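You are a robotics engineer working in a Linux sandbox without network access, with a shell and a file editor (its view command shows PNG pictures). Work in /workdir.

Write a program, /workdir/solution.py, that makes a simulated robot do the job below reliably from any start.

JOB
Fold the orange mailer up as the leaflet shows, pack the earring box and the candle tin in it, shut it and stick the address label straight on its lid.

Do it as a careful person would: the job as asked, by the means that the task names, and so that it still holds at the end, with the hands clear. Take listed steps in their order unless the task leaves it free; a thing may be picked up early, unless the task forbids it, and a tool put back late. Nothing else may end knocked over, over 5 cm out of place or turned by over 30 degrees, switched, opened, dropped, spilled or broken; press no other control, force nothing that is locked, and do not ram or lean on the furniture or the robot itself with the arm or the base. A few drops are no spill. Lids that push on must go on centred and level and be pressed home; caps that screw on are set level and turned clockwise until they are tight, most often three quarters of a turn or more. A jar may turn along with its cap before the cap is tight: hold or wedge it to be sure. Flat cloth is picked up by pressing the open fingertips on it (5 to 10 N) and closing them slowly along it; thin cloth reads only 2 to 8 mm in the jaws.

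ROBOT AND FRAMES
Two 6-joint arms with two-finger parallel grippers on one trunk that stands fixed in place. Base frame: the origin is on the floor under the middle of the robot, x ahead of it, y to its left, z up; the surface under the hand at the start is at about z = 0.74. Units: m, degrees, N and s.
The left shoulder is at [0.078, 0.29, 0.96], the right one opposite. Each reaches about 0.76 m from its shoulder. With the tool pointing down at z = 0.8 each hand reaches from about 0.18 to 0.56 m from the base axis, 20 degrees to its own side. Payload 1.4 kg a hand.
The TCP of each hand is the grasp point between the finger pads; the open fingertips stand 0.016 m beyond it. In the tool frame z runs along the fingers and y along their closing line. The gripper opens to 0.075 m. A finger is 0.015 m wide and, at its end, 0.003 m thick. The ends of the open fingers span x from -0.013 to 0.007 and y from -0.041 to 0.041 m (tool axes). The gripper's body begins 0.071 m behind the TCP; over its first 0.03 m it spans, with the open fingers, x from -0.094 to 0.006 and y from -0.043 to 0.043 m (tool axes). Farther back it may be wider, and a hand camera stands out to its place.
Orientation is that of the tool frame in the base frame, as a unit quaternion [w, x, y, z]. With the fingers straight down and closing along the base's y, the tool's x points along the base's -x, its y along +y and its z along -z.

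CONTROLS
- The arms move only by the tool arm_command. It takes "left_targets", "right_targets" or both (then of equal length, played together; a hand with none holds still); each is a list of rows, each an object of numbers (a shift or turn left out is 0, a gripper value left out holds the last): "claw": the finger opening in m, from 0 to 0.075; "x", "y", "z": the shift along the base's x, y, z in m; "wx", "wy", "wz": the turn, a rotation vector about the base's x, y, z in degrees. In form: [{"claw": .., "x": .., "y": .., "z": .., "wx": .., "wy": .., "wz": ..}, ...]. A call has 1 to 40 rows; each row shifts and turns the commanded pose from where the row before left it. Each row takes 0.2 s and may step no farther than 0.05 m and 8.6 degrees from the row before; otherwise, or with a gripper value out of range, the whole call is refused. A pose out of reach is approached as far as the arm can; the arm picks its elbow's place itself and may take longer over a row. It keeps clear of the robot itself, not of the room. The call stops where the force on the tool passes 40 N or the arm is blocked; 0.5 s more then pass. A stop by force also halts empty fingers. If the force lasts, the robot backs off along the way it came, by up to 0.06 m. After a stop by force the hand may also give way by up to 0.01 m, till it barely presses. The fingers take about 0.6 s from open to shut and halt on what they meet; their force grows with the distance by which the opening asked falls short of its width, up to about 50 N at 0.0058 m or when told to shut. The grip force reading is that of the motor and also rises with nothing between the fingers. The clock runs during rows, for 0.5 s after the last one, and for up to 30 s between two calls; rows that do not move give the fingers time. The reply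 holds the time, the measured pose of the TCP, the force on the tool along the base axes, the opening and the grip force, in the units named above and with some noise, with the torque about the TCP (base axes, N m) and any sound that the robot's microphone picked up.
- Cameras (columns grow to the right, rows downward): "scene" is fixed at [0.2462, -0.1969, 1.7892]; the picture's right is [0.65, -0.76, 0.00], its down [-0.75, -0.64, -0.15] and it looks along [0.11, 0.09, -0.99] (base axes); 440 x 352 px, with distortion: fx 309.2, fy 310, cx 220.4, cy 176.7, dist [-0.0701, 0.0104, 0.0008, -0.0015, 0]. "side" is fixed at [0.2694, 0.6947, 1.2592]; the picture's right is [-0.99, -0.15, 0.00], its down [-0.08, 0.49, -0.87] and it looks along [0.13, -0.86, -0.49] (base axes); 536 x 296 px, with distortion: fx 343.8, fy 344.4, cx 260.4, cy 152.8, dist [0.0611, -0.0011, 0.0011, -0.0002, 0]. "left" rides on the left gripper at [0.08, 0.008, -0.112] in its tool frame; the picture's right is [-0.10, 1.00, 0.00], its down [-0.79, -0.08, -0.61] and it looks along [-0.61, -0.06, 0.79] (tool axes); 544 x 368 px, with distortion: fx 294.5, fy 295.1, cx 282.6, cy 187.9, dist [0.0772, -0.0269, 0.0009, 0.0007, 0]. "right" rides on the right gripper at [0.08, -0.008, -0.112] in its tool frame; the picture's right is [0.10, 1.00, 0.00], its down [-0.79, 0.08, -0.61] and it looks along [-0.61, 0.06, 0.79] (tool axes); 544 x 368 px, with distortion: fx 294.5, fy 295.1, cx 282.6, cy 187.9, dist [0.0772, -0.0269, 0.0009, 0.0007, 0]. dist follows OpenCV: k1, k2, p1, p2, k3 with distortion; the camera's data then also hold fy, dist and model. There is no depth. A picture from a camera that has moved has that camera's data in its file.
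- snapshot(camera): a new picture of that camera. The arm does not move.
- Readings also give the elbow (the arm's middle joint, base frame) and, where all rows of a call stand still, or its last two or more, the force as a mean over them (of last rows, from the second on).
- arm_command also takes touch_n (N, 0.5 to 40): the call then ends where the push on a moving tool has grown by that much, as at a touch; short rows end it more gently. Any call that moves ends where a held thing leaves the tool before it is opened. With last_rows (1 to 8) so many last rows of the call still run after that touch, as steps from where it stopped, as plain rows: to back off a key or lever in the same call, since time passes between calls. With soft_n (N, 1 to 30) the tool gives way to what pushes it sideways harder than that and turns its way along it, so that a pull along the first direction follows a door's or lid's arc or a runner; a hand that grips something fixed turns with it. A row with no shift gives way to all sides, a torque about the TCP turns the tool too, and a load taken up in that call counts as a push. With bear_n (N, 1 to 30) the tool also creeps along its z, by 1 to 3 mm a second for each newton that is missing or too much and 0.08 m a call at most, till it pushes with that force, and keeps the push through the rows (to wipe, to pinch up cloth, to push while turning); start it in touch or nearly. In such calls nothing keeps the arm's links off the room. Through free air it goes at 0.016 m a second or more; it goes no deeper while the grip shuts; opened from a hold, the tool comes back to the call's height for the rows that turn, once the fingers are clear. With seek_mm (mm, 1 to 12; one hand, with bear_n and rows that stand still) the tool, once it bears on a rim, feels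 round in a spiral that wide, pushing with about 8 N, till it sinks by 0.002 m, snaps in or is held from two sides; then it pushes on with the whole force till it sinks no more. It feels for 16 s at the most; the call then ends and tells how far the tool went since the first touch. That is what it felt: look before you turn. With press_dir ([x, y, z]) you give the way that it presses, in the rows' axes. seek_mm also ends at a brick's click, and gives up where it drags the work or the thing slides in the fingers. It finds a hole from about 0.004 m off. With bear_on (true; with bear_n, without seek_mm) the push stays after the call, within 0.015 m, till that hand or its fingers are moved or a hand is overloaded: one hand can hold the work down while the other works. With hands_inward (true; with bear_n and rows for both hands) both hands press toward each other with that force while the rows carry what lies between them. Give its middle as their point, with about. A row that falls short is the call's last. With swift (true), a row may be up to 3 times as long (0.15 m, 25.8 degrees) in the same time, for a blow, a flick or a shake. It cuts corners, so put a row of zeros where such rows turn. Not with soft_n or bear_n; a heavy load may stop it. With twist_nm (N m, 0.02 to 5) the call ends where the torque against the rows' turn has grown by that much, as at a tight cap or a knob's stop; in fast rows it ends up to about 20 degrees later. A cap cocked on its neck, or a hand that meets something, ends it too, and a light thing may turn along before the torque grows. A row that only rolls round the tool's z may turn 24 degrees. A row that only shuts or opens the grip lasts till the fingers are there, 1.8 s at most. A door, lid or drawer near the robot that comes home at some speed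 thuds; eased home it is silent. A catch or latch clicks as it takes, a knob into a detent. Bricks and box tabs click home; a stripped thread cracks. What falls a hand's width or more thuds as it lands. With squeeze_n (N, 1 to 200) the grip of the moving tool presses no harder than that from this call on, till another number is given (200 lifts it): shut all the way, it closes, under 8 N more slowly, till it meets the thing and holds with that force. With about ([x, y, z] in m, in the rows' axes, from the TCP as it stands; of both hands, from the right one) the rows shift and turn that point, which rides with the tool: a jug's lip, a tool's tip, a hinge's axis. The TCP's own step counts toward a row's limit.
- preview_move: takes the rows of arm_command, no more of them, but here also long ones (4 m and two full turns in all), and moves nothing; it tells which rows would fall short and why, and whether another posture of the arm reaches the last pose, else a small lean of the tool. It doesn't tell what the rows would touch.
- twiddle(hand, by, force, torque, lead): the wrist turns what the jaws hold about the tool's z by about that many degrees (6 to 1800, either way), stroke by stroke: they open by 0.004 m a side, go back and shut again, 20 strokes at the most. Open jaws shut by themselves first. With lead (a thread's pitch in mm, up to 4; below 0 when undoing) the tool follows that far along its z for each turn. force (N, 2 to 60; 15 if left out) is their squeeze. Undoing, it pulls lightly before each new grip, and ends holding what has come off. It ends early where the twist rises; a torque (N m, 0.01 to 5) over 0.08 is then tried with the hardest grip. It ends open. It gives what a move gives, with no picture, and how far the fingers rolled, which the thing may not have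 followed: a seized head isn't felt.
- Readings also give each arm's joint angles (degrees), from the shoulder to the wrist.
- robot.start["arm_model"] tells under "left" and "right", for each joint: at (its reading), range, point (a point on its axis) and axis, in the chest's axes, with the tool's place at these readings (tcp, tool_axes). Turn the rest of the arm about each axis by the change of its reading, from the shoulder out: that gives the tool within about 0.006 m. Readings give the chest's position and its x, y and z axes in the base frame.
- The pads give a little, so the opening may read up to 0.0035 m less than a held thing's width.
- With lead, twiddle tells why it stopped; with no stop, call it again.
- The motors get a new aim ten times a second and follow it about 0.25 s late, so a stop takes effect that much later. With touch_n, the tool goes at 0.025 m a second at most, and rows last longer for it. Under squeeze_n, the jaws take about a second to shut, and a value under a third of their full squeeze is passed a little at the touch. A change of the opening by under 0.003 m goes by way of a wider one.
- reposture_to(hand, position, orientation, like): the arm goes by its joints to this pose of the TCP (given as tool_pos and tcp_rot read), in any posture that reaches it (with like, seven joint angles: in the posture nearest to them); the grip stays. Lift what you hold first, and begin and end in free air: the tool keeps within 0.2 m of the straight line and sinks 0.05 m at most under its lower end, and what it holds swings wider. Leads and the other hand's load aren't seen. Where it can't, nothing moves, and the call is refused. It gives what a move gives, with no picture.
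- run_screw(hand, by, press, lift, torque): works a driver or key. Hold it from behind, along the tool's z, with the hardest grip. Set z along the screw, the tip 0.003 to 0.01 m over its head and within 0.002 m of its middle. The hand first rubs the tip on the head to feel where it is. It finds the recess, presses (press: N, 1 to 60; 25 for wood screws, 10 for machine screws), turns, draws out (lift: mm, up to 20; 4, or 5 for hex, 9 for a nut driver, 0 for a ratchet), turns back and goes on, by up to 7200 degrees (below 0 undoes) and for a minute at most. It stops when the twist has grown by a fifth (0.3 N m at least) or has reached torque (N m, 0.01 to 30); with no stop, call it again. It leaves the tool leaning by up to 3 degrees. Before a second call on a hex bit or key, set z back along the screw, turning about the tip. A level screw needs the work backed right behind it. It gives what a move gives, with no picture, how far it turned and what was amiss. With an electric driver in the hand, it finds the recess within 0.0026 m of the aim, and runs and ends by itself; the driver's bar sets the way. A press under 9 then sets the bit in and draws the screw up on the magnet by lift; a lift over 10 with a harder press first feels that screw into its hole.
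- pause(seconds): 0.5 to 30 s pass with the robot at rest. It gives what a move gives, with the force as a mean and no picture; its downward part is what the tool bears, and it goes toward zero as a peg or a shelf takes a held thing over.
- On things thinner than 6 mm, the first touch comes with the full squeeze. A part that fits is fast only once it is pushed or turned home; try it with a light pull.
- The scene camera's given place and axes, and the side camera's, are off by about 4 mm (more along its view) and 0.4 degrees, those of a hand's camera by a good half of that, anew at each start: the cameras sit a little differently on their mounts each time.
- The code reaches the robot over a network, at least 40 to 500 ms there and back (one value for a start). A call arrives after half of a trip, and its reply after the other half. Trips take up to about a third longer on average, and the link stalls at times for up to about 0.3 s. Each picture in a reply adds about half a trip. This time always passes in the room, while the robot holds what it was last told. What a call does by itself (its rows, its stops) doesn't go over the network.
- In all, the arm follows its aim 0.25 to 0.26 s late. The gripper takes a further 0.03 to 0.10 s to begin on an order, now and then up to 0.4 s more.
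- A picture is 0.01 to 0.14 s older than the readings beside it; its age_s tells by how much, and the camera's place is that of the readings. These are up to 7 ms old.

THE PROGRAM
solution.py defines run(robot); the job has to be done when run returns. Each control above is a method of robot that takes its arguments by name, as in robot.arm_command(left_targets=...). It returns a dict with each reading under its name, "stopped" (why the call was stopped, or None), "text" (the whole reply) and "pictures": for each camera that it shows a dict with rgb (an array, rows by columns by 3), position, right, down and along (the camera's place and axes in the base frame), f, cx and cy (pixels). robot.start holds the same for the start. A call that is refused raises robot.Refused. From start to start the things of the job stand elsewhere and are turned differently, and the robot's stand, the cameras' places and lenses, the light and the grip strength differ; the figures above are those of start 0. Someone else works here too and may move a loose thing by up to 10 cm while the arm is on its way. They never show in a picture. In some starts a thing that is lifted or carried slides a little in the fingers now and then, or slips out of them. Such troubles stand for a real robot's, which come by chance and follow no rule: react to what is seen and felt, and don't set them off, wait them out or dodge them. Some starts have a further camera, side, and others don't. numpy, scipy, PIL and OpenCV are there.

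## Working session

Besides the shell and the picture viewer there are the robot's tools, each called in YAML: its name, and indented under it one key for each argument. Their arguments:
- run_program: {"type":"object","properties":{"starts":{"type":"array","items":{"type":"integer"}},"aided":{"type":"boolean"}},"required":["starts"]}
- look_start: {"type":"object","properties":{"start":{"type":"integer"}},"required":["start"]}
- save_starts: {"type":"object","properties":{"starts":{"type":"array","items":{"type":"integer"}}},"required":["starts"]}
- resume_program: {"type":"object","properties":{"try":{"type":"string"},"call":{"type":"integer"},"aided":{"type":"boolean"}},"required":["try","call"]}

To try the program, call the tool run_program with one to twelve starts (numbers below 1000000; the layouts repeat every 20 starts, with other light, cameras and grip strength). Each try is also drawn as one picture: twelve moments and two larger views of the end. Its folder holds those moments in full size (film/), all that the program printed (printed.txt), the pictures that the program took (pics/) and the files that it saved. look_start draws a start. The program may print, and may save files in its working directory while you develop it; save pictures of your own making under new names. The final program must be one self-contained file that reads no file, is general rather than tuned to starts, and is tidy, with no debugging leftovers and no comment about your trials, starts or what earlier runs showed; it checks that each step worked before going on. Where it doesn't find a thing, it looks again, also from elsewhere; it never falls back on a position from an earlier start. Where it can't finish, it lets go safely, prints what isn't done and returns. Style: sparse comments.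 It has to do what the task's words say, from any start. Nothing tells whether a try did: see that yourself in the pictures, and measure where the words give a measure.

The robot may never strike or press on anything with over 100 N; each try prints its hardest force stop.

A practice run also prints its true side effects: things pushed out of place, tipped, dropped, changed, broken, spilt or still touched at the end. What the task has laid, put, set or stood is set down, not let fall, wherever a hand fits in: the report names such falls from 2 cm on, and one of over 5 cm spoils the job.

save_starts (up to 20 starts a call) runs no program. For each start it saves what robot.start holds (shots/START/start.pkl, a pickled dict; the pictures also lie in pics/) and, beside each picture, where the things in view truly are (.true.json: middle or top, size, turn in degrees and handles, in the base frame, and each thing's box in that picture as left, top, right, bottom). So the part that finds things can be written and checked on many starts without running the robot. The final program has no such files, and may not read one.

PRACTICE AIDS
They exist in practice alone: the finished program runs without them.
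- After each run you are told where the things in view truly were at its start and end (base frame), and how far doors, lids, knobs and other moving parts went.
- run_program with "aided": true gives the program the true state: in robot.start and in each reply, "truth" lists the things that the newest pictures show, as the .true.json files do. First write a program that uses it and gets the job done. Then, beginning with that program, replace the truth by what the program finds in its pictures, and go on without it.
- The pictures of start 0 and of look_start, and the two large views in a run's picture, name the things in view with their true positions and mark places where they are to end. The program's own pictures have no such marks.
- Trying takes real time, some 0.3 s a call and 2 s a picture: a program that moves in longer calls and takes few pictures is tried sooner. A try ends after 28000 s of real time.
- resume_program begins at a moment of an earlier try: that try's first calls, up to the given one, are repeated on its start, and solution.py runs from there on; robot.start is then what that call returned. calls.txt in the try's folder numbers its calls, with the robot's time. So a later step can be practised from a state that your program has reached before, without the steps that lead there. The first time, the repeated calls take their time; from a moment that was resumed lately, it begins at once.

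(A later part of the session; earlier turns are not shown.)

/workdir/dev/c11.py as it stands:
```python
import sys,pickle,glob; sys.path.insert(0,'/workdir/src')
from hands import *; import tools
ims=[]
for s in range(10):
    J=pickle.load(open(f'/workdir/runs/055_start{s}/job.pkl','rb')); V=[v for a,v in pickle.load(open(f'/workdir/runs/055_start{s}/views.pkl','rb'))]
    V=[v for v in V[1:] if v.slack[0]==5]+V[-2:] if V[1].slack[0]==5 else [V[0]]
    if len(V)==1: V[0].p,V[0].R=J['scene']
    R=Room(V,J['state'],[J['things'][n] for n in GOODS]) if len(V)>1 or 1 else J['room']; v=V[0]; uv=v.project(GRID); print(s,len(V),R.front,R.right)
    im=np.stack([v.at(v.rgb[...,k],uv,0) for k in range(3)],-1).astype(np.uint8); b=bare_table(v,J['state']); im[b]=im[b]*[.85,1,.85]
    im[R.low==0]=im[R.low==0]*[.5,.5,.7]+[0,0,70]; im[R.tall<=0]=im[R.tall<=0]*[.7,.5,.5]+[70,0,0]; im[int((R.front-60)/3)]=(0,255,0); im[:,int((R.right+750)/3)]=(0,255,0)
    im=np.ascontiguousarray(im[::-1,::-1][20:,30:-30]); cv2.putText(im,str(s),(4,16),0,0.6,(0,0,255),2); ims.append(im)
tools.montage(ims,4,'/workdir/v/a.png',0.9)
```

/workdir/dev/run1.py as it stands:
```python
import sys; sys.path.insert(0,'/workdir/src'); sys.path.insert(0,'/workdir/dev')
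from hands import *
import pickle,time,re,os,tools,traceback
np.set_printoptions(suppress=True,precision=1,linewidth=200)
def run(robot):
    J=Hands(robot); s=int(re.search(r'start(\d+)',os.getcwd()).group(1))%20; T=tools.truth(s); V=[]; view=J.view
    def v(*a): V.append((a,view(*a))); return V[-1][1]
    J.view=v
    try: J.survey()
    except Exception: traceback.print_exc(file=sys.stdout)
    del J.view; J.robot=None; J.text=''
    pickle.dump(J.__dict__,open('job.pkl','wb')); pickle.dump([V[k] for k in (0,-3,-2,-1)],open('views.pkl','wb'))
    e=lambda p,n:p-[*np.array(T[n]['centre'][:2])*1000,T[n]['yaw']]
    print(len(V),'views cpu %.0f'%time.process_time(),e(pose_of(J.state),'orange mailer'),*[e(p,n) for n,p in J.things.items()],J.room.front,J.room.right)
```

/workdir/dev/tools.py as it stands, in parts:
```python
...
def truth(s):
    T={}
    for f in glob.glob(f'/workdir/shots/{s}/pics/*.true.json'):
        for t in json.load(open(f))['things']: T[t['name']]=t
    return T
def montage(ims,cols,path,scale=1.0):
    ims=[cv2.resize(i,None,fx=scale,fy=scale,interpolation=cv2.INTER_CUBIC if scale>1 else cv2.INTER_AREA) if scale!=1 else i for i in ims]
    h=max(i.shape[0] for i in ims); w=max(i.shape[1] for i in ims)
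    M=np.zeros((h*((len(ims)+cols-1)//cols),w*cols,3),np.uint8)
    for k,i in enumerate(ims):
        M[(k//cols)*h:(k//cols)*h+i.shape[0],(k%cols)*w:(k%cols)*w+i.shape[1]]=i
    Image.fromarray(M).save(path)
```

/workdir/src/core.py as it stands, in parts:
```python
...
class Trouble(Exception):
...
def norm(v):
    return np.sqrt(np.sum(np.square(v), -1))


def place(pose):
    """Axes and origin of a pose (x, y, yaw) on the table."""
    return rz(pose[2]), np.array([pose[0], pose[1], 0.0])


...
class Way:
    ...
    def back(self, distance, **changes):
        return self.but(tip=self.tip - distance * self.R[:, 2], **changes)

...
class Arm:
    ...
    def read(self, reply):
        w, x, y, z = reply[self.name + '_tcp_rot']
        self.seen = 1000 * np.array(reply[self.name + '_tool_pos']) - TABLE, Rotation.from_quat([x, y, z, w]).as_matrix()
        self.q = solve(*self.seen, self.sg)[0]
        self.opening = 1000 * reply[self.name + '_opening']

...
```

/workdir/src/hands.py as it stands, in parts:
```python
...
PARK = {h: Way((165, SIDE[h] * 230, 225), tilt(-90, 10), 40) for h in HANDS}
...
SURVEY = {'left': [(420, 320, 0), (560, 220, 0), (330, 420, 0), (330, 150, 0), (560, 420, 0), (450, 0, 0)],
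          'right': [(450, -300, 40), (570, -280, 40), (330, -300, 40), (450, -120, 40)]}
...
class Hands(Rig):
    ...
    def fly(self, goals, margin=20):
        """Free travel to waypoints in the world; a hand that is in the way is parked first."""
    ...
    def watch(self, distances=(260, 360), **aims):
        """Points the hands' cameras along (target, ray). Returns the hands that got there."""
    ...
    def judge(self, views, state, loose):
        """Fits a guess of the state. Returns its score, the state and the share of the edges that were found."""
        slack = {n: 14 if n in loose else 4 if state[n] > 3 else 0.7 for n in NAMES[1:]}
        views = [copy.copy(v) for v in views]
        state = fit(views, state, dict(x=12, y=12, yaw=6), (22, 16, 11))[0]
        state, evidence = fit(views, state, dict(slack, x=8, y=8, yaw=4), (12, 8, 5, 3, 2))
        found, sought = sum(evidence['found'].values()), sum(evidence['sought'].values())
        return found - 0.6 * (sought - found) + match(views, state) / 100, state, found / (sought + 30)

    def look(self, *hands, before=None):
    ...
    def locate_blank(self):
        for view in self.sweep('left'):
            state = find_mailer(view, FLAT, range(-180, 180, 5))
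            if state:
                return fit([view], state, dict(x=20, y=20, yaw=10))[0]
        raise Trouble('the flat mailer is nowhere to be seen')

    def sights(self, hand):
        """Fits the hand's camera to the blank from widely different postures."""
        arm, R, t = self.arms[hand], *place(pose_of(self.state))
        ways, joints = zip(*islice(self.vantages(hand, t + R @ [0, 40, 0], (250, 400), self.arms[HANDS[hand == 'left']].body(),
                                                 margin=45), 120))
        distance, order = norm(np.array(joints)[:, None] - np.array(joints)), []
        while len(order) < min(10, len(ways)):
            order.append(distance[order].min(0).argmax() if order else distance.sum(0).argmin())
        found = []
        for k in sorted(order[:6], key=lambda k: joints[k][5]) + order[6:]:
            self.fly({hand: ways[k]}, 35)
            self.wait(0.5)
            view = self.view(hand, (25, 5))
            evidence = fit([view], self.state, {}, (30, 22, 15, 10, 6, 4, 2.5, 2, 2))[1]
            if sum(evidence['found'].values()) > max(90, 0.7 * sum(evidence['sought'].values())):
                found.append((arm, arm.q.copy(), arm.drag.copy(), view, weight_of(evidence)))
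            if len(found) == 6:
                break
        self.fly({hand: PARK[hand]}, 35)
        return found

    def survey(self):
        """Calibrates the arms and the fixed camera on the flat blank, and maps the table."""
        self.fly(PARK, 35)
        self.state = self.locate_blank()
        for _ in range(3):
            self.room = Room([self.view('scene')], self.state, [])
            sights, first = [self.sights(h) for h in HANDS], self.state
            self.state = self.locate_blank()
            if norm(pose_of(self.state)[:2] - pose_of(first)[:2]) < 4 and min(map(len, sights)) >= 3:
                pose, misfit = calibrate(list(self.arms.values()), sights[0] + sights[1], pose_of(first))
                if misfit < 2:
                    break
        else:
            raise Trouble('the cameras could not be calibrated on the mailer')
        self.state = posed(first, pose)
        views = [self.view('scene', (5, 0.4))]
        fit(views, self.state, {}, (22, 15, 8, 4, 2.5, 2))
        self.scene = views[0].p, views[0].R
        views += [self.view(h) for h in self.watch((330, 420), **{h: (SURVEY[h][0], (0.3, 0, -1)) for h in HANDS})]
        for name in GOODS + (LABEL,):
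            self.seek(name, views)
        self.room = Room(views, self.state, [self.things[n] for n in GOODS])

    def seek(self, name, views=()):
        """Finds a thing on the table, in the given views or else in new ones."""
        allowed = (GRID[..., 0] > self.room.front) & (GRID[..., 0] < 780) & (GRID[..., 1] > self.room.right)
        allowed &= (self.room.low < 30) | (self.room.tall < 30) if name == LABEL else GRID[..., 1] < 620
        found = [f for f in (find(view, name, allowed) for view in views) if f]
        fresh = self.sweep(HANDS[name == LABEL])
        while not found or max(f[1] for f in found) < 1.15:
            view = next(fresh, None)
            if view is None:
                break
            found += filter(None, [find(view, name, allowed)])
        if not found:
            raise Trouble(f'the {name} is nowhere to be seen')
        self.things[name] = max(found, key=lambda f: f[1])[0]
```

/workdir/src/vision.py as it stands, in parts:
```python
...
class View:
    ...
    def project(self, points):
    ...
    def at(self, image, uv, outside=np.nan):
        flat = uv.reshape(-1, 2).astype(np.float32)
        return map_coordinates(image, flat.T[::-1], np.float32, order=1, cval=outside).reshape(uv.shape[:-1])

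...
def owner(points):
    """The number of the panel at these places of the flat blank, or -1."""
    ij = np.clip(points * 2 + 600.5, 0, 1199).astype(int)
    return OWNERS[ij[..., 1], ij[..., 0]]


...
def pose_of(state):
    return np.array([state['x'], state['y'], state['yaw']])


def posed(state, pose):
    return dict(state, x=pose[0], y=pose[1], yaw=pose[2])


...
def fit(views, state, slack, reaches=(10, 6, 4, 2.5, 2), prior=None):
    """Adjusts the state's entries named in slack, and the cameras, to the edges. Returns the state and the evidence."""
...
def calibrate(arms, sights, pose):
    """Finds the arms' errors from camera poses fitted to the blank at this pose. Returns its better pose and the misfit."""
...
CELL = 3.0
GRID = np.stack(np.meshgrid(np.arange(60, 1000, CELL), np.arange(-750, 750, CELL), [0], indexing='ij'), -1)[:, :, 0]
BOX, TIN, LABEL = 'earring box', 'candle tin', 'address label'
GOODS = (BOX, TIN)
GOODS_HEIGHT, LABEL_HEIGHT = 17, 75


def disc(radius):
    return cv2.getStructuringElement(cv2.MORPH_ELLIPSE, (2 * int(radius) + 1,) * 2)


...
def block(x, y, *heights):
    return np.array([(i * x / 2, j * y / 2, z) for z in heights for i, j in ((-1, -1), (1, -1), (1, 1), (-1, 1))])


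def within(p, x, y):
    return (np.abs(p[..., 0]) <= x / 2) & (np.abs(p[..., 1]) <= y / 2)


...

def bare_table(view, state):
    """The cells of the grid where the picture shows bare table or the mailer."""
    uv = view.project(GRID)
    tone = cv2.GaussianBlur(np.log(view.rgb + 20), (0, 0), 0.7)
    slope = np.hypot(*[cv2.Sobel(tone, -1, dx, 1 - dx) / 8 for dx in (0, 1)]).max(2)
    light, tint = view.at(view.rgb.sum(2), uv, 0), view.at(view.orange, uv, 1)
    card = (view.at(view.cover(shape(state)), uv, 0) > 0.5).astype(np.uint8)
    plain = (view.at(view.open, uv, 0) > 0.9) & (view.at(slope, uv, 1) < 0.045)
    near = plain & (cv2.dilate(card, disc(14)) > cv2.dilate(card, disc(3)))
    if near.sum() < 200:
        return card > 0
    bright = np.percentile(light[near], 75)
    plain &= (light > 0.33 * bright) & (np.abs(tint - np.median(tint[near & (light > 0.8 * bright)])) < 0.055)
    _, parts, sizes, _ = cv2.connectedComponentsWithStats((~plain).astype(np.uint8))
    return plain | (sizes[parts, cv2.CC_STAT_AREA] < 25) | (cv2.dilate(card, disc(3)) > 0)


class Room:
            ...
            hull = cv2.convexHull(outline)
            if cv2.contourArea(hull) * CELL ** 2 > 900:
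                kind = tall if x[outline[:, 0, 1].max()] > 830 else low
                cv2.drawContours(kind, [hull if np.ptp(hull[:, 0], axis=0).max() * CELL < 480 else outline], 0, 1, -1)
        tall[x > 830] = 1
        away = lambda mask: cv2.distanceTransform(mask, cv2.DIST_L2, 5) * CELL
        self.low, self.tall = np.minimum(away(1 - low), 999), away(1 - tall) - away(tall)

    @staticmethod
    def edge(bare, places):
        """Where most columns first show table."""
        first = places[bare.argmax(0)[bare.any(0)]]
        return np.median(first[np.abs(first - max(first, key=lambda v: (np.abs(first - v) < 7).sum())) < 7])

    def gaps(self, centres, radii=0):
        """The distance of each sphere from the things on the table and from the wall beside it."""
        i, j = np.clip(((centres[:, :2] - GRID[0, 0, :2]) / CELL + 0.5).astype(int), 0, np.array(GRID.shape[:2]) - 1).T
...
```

View /workdir/v/a.png

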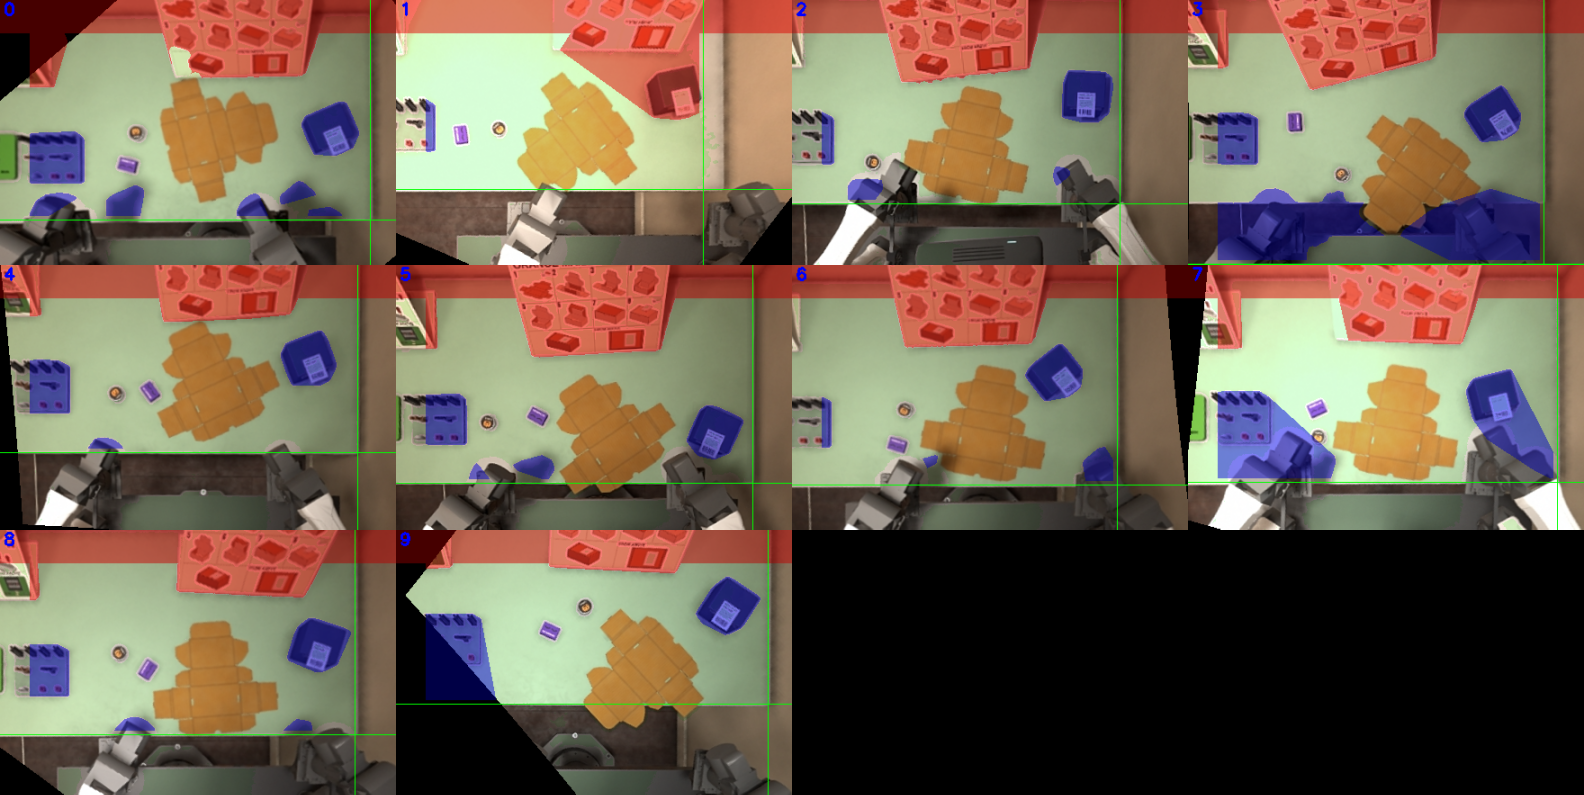

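```bash
cd /workdir/dev; python - <<'E'
import tools,numpy as np,sys
sys.path.insert(0,'../src'); from core import *
for s in range(20):
    T=tools.truth(s); f=T.get('label feeder'); l=T['address label']
    if f: print(s,f['size'],((np.array(f['centre'])-l['centre'])@rz(l['yaw'])*1000).round(),end='; ')
E
cd ..; python - <<'E'
s=open('src/vision.py').read()
a=s.index("def bare_table"); b=s.index("    @staticmethod")
s=s[:a]+'''def bare_table(view, card):
    """The cells of the grid that the picture shows, and those of them that are bare table or under the card."""
    uv = view.project(GRID)
    tone = cv2.GaussianBlur(np.log(view.rgb + 20), (0, 0), 0.7)
    slope = np.hypot(*[cv2.Sobel(tone, -1, dx, 1 - dx) / 8 for dx in (0, 1)]).max(2)
    light, tint = view.at(view.rgb.sum(2), uv, 0), view.at(view.orange, uv, 1)
    seen = cv2.erode(view.at(view.open, uv, 0), disc(2)) > 0.9
    plain = seen & (view.at(slope, uv, 1) < 0.045)
    middle = plain & ~card & within(GRID - [470, 0, 0], 240, 800)
    if middle.sum() < 300:
        return card, card
    bright, glare = np.percentile(light[middle], 75), view.at(view.rgb[..., 0], uv, 0) > 247
    middle &= light > 0.7 * bright
    usual = np.median(tint[middle & ~glare if (middle & ~glare).sum() > 200 else middle])
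    plain &= (light > 0.33 * bright) & ((np.abs(tint - usual) < 0.055) | glare & (tint < usual))
    _, parts, sizes, _ = cv2.connectedComponentsWithStats((~plain).astype(np.uint8))
    return seen, plain | (sizes[parts, cv2.CC_STAT_AREA] < 25) | card


class Room:
    """What stands still: the table's front and right edges, low things on it, and boards that lean back."""

    def __init__(self, fixed, others, state, things):
        x, y = GRID[:, 0, 0], GRID[0, :, 1]
        local = lambda pose: (GRID - place(pose)[1]) @ rz(pose[2])
        card = cv2.dilate((owner(local(pose_of(state))) >= 0).astype(np.uint8), disc(5)) > 0
        seen, bare = np.zeros((2, *card.shape), bool)
        for views in (fixed, others):
            unknown = ~seen
            for view in views:
                shown, free = bare_table(view, card)
                seen, bare = seen | shown, bare | free & unknown
        bare[x < 170] = False
        for name in set(GOODS) & set(things):
            bare |= norm(local(things[name])) < 48
        parts = cv2.connectedComponents(cv2.morphologyEx(bare.astype(np.uint8), cv2.MORPH_OPEN, disc(4)), connectivity=4)[1]
        self.bare = cv2.dilate((parts == np.bincount(parts[parts > 0]).argmax()).astype(np.uint8), disc(1)) > 0
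        self.front, self.right = self.edge(self.bare[:, np.abs(y) < 420], x), self.edge(self.bare[x < 800].T, y)
        taken = seen & ~self.bare & (GRID[..., 0] > self.front + 30) & (GRID[..., 1] > self.right + 30)
        taken &= (GRID[..., 0] < 840) & (GRID[..., 1] < 640)
        low, tall = np.zeros((2, *card.shape), np.uint8)
        if LABEL in things:
            printer = local(things[LABEL]) - PRINTER[0]
            taken &= ~within(printer, *(PRINTER[1] + 90))
            low[within(printer, *PRINTER[1])] = 1
        for outline in cv2.findContours(taken.astype(np.uint8), cv2.RETR_EXTERNAL, cv2.CHAIN_APPROX_SIMPLE)[0]:
            hull = cv2.convexHull(outline)
            if cv2.contourArea(hull) * CELL ** 2 > 2500:
                kind = tall if x[outline[:, 0, 1].max()] > 830 else low
                cv2.drawContours(kind, [hull if np.ptp(hull[:, 0], axis=0).max() * CELL < 520 else outline], 0, 1, -1)
        tall = cv2.dilate(tall, np.ones((1, 25), np.uint8))
        tall[x > 830] = 1
        away = lambda mask: np.minimum(cv2.distanceTransform(mask, cv2.DIST_L2, 5) * CELL, 999)
        self.low, self.tall = away(1 - low), away(1 - tall) - away(tall)

'''+s[b:]
s=s.replace("GOODS_HEIGHT, LABEL_HEIGHT = 17, 75\n","GOODS_HEIGHT, LABEL_HEIGHT = 17, 75\nPRINTER = np.array([0, 45, 0]), np.array([120, 140])\n")
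open('src/vision.py','w').write(s)
s=open('src/hands.py').read()
a=s.index("        self.state = self.locate_blank()\n        for _ in range(3):"); b=s.index("    def seek(")
s=s[:a]+'''        self.state = self.locate_blank()
        for _ in range(3):
            fixed, sights, first = [self.view('scene', (5, 0.4))], [], self.state
            self.room = Room(fixed, [], first, {})
            for hand in HANDS:
                sights.append(self.sights(hand))
                fixed.append(self.view('scene'))
                self.fly({hand: PARK[hand]}, 35)
            self.state = self.locate_blank()
            if norm(pose_of(self.state)[:2] - pose_of(first)[:2]) < 4 and min(map(len, sights)) >= 3:
                pose, misfit = calibrate(list(self.arms.values()), sights[0] + sights[1], pose_of(first))
                if misfit < 2:
                    break
        else:
            raise Trouble('the cameras could not be calibrated on the mailer')
        self.state = posed(first, pose)
        fit(fixed[:1], self.state, {}, (22, 15, 8, 4, 2.5, 2))
        self.scene = fixed[0].p, fixed[0].R
        for view in fixed:
            view.p, view.R = self.scene
        others = [self.view(h) for h in self.watch((330, 420), **{h: (SURVEY[h][0], (0.3, 0, -1)) for h in HANDS})]
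        fixed.append(self.view('scene'))
        self.room = Room(fixed, others, self.state, {})
        for name in GOODS + (LABEL,):
            self.seek(name, fixed[:2] + others)
        self.room = Room(fixed, others, self.state, self.things)

'''+s[b:]
s=s.replace('''        self.fly({hand: PARK[hand]}, 35)
        return found
''','''        return found
''')
open('src/hands.py','w').write(s)
s=open('dev/run1.py').read()
s=s.replace("[V[k] for k in (0,-3,-2,-1)]","[v for v in V if v[0][0]=='scene' or len(v[0])==1]")
open('dev/run1.py','w').write(s)
E
cp dev/run1.py solution.py; python /tmp/t.py; cd dev; sed -i 's/R=Room(V,J.*J\[.room.\];/R=Room(V[:1],V[1:],J["state"],J["things"]);/; s/b=bare_table(v,J\[.state.\])/b=R.bare/' c11.py; python c11.py | tr '\n' ';'; python -c "
import pickle,sys; sys.path.insert(0,'../src')
from hands import *; import tools
V=[v for a,v in pickle.load(open('/workdir/runs/055_start2/views.pkl','rb'))]; J=pickle.load(open('/workdir/runs/055_start2/job.pkl','rb')); ims=[]
for s in (2,5,8):
  V=[v for a,v in pickle.load(open(f'/workdir/runs/055_start{s}/views.pkl','rb'))]; J=pickle.load(open(f'/workdir/runs/055_start{s}/job.pkl','rb'))
  v=V[-1]; R,t=place(J['things'][LABEL]); im=v.rgb.astype(np.uint8).copy(); P=v.project((block(*PRINTER[1],0,75)+PRINTER[0])@R.T+t).astype(np.int32)
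  cv2.polylines(im,[P[:4],P[4:]],True,(0,255,0)); ims.append(im)
tools.montage(ims,3,'/workdir/v/b.png')"
```

```text
27 views cpu 5 [-1.3 -0.8 -0.1] [ -2.5   0.7 179.5] [  6.2  -6.5 149.7] [-1.5 -1.5  0.2] 261.0 -480.0
46.20000000000012
0 3 207.0 -576.0;1 3 309.0 -426.0;2 3 261.0 -435.0;3 1 267.0 -528.0;4 3 315.0 -534.0;5 3 213.0 -531.0;6 3 207.0 -426.0;7 3 213.0 -573.0;8 3 258.0 -525.0;9 3 360.0 -582.0;
```

View /workdir/v/b.png

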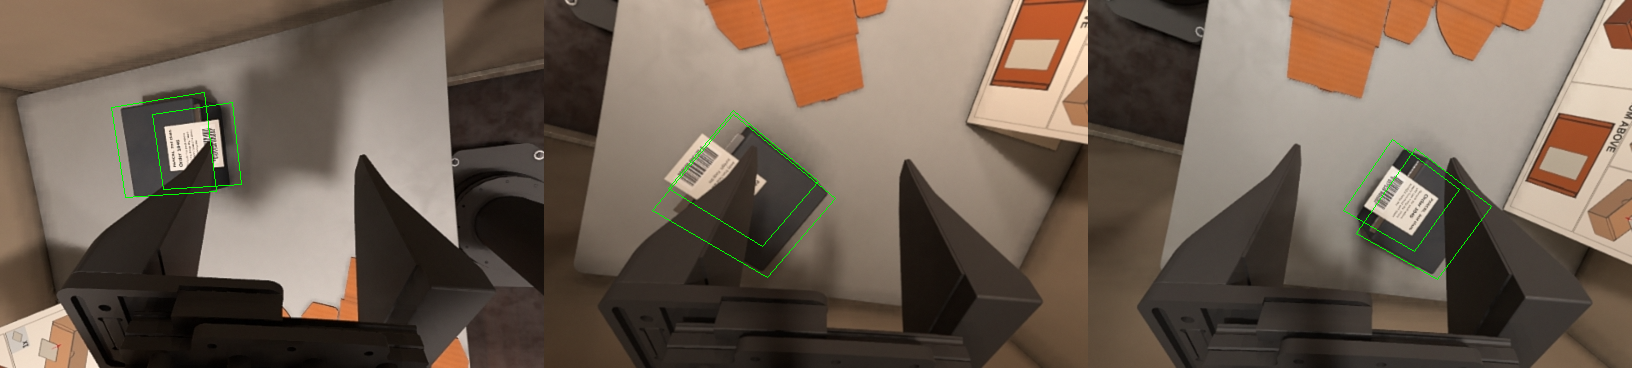

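```bash
cd /workdir; ls; ls src dev dev/old; wc -l src/*.py
```

```text
dev
pics
runs
shots
solution.py
src
start0
v
dev:
__pycache__
c1.py
c10.py
c11.py
c2.py
c3.py
c4.py
c5.py
c6.py
c7.py
c8.py
c9.py
cal.pkl
d17.pkl
err.pkl
folded.pkl
m.py
old
pr.sh
run1.py
tools.py

dev/old:
card.py
coll.py
core.py
d1.py
d2.py
d3.py
d4.py
d5.py
d6.py
dry.py
kin.py
lab.py
lab2.py
lab3.py
lg.py
p037.py
stages.py
t1.py
t10.py
t11.py
t12.py
t2.py
t3.py
t4.py
t5.py
t6.py
t7.py
t8.py
t9.py
v1.py

src:
__pycache__
card.py
core.py
hands.py
vision.py
   59 src/card.py
  464 src/core.py
  253 src/hands.py
  448 src/vision.py
 1224 total
```

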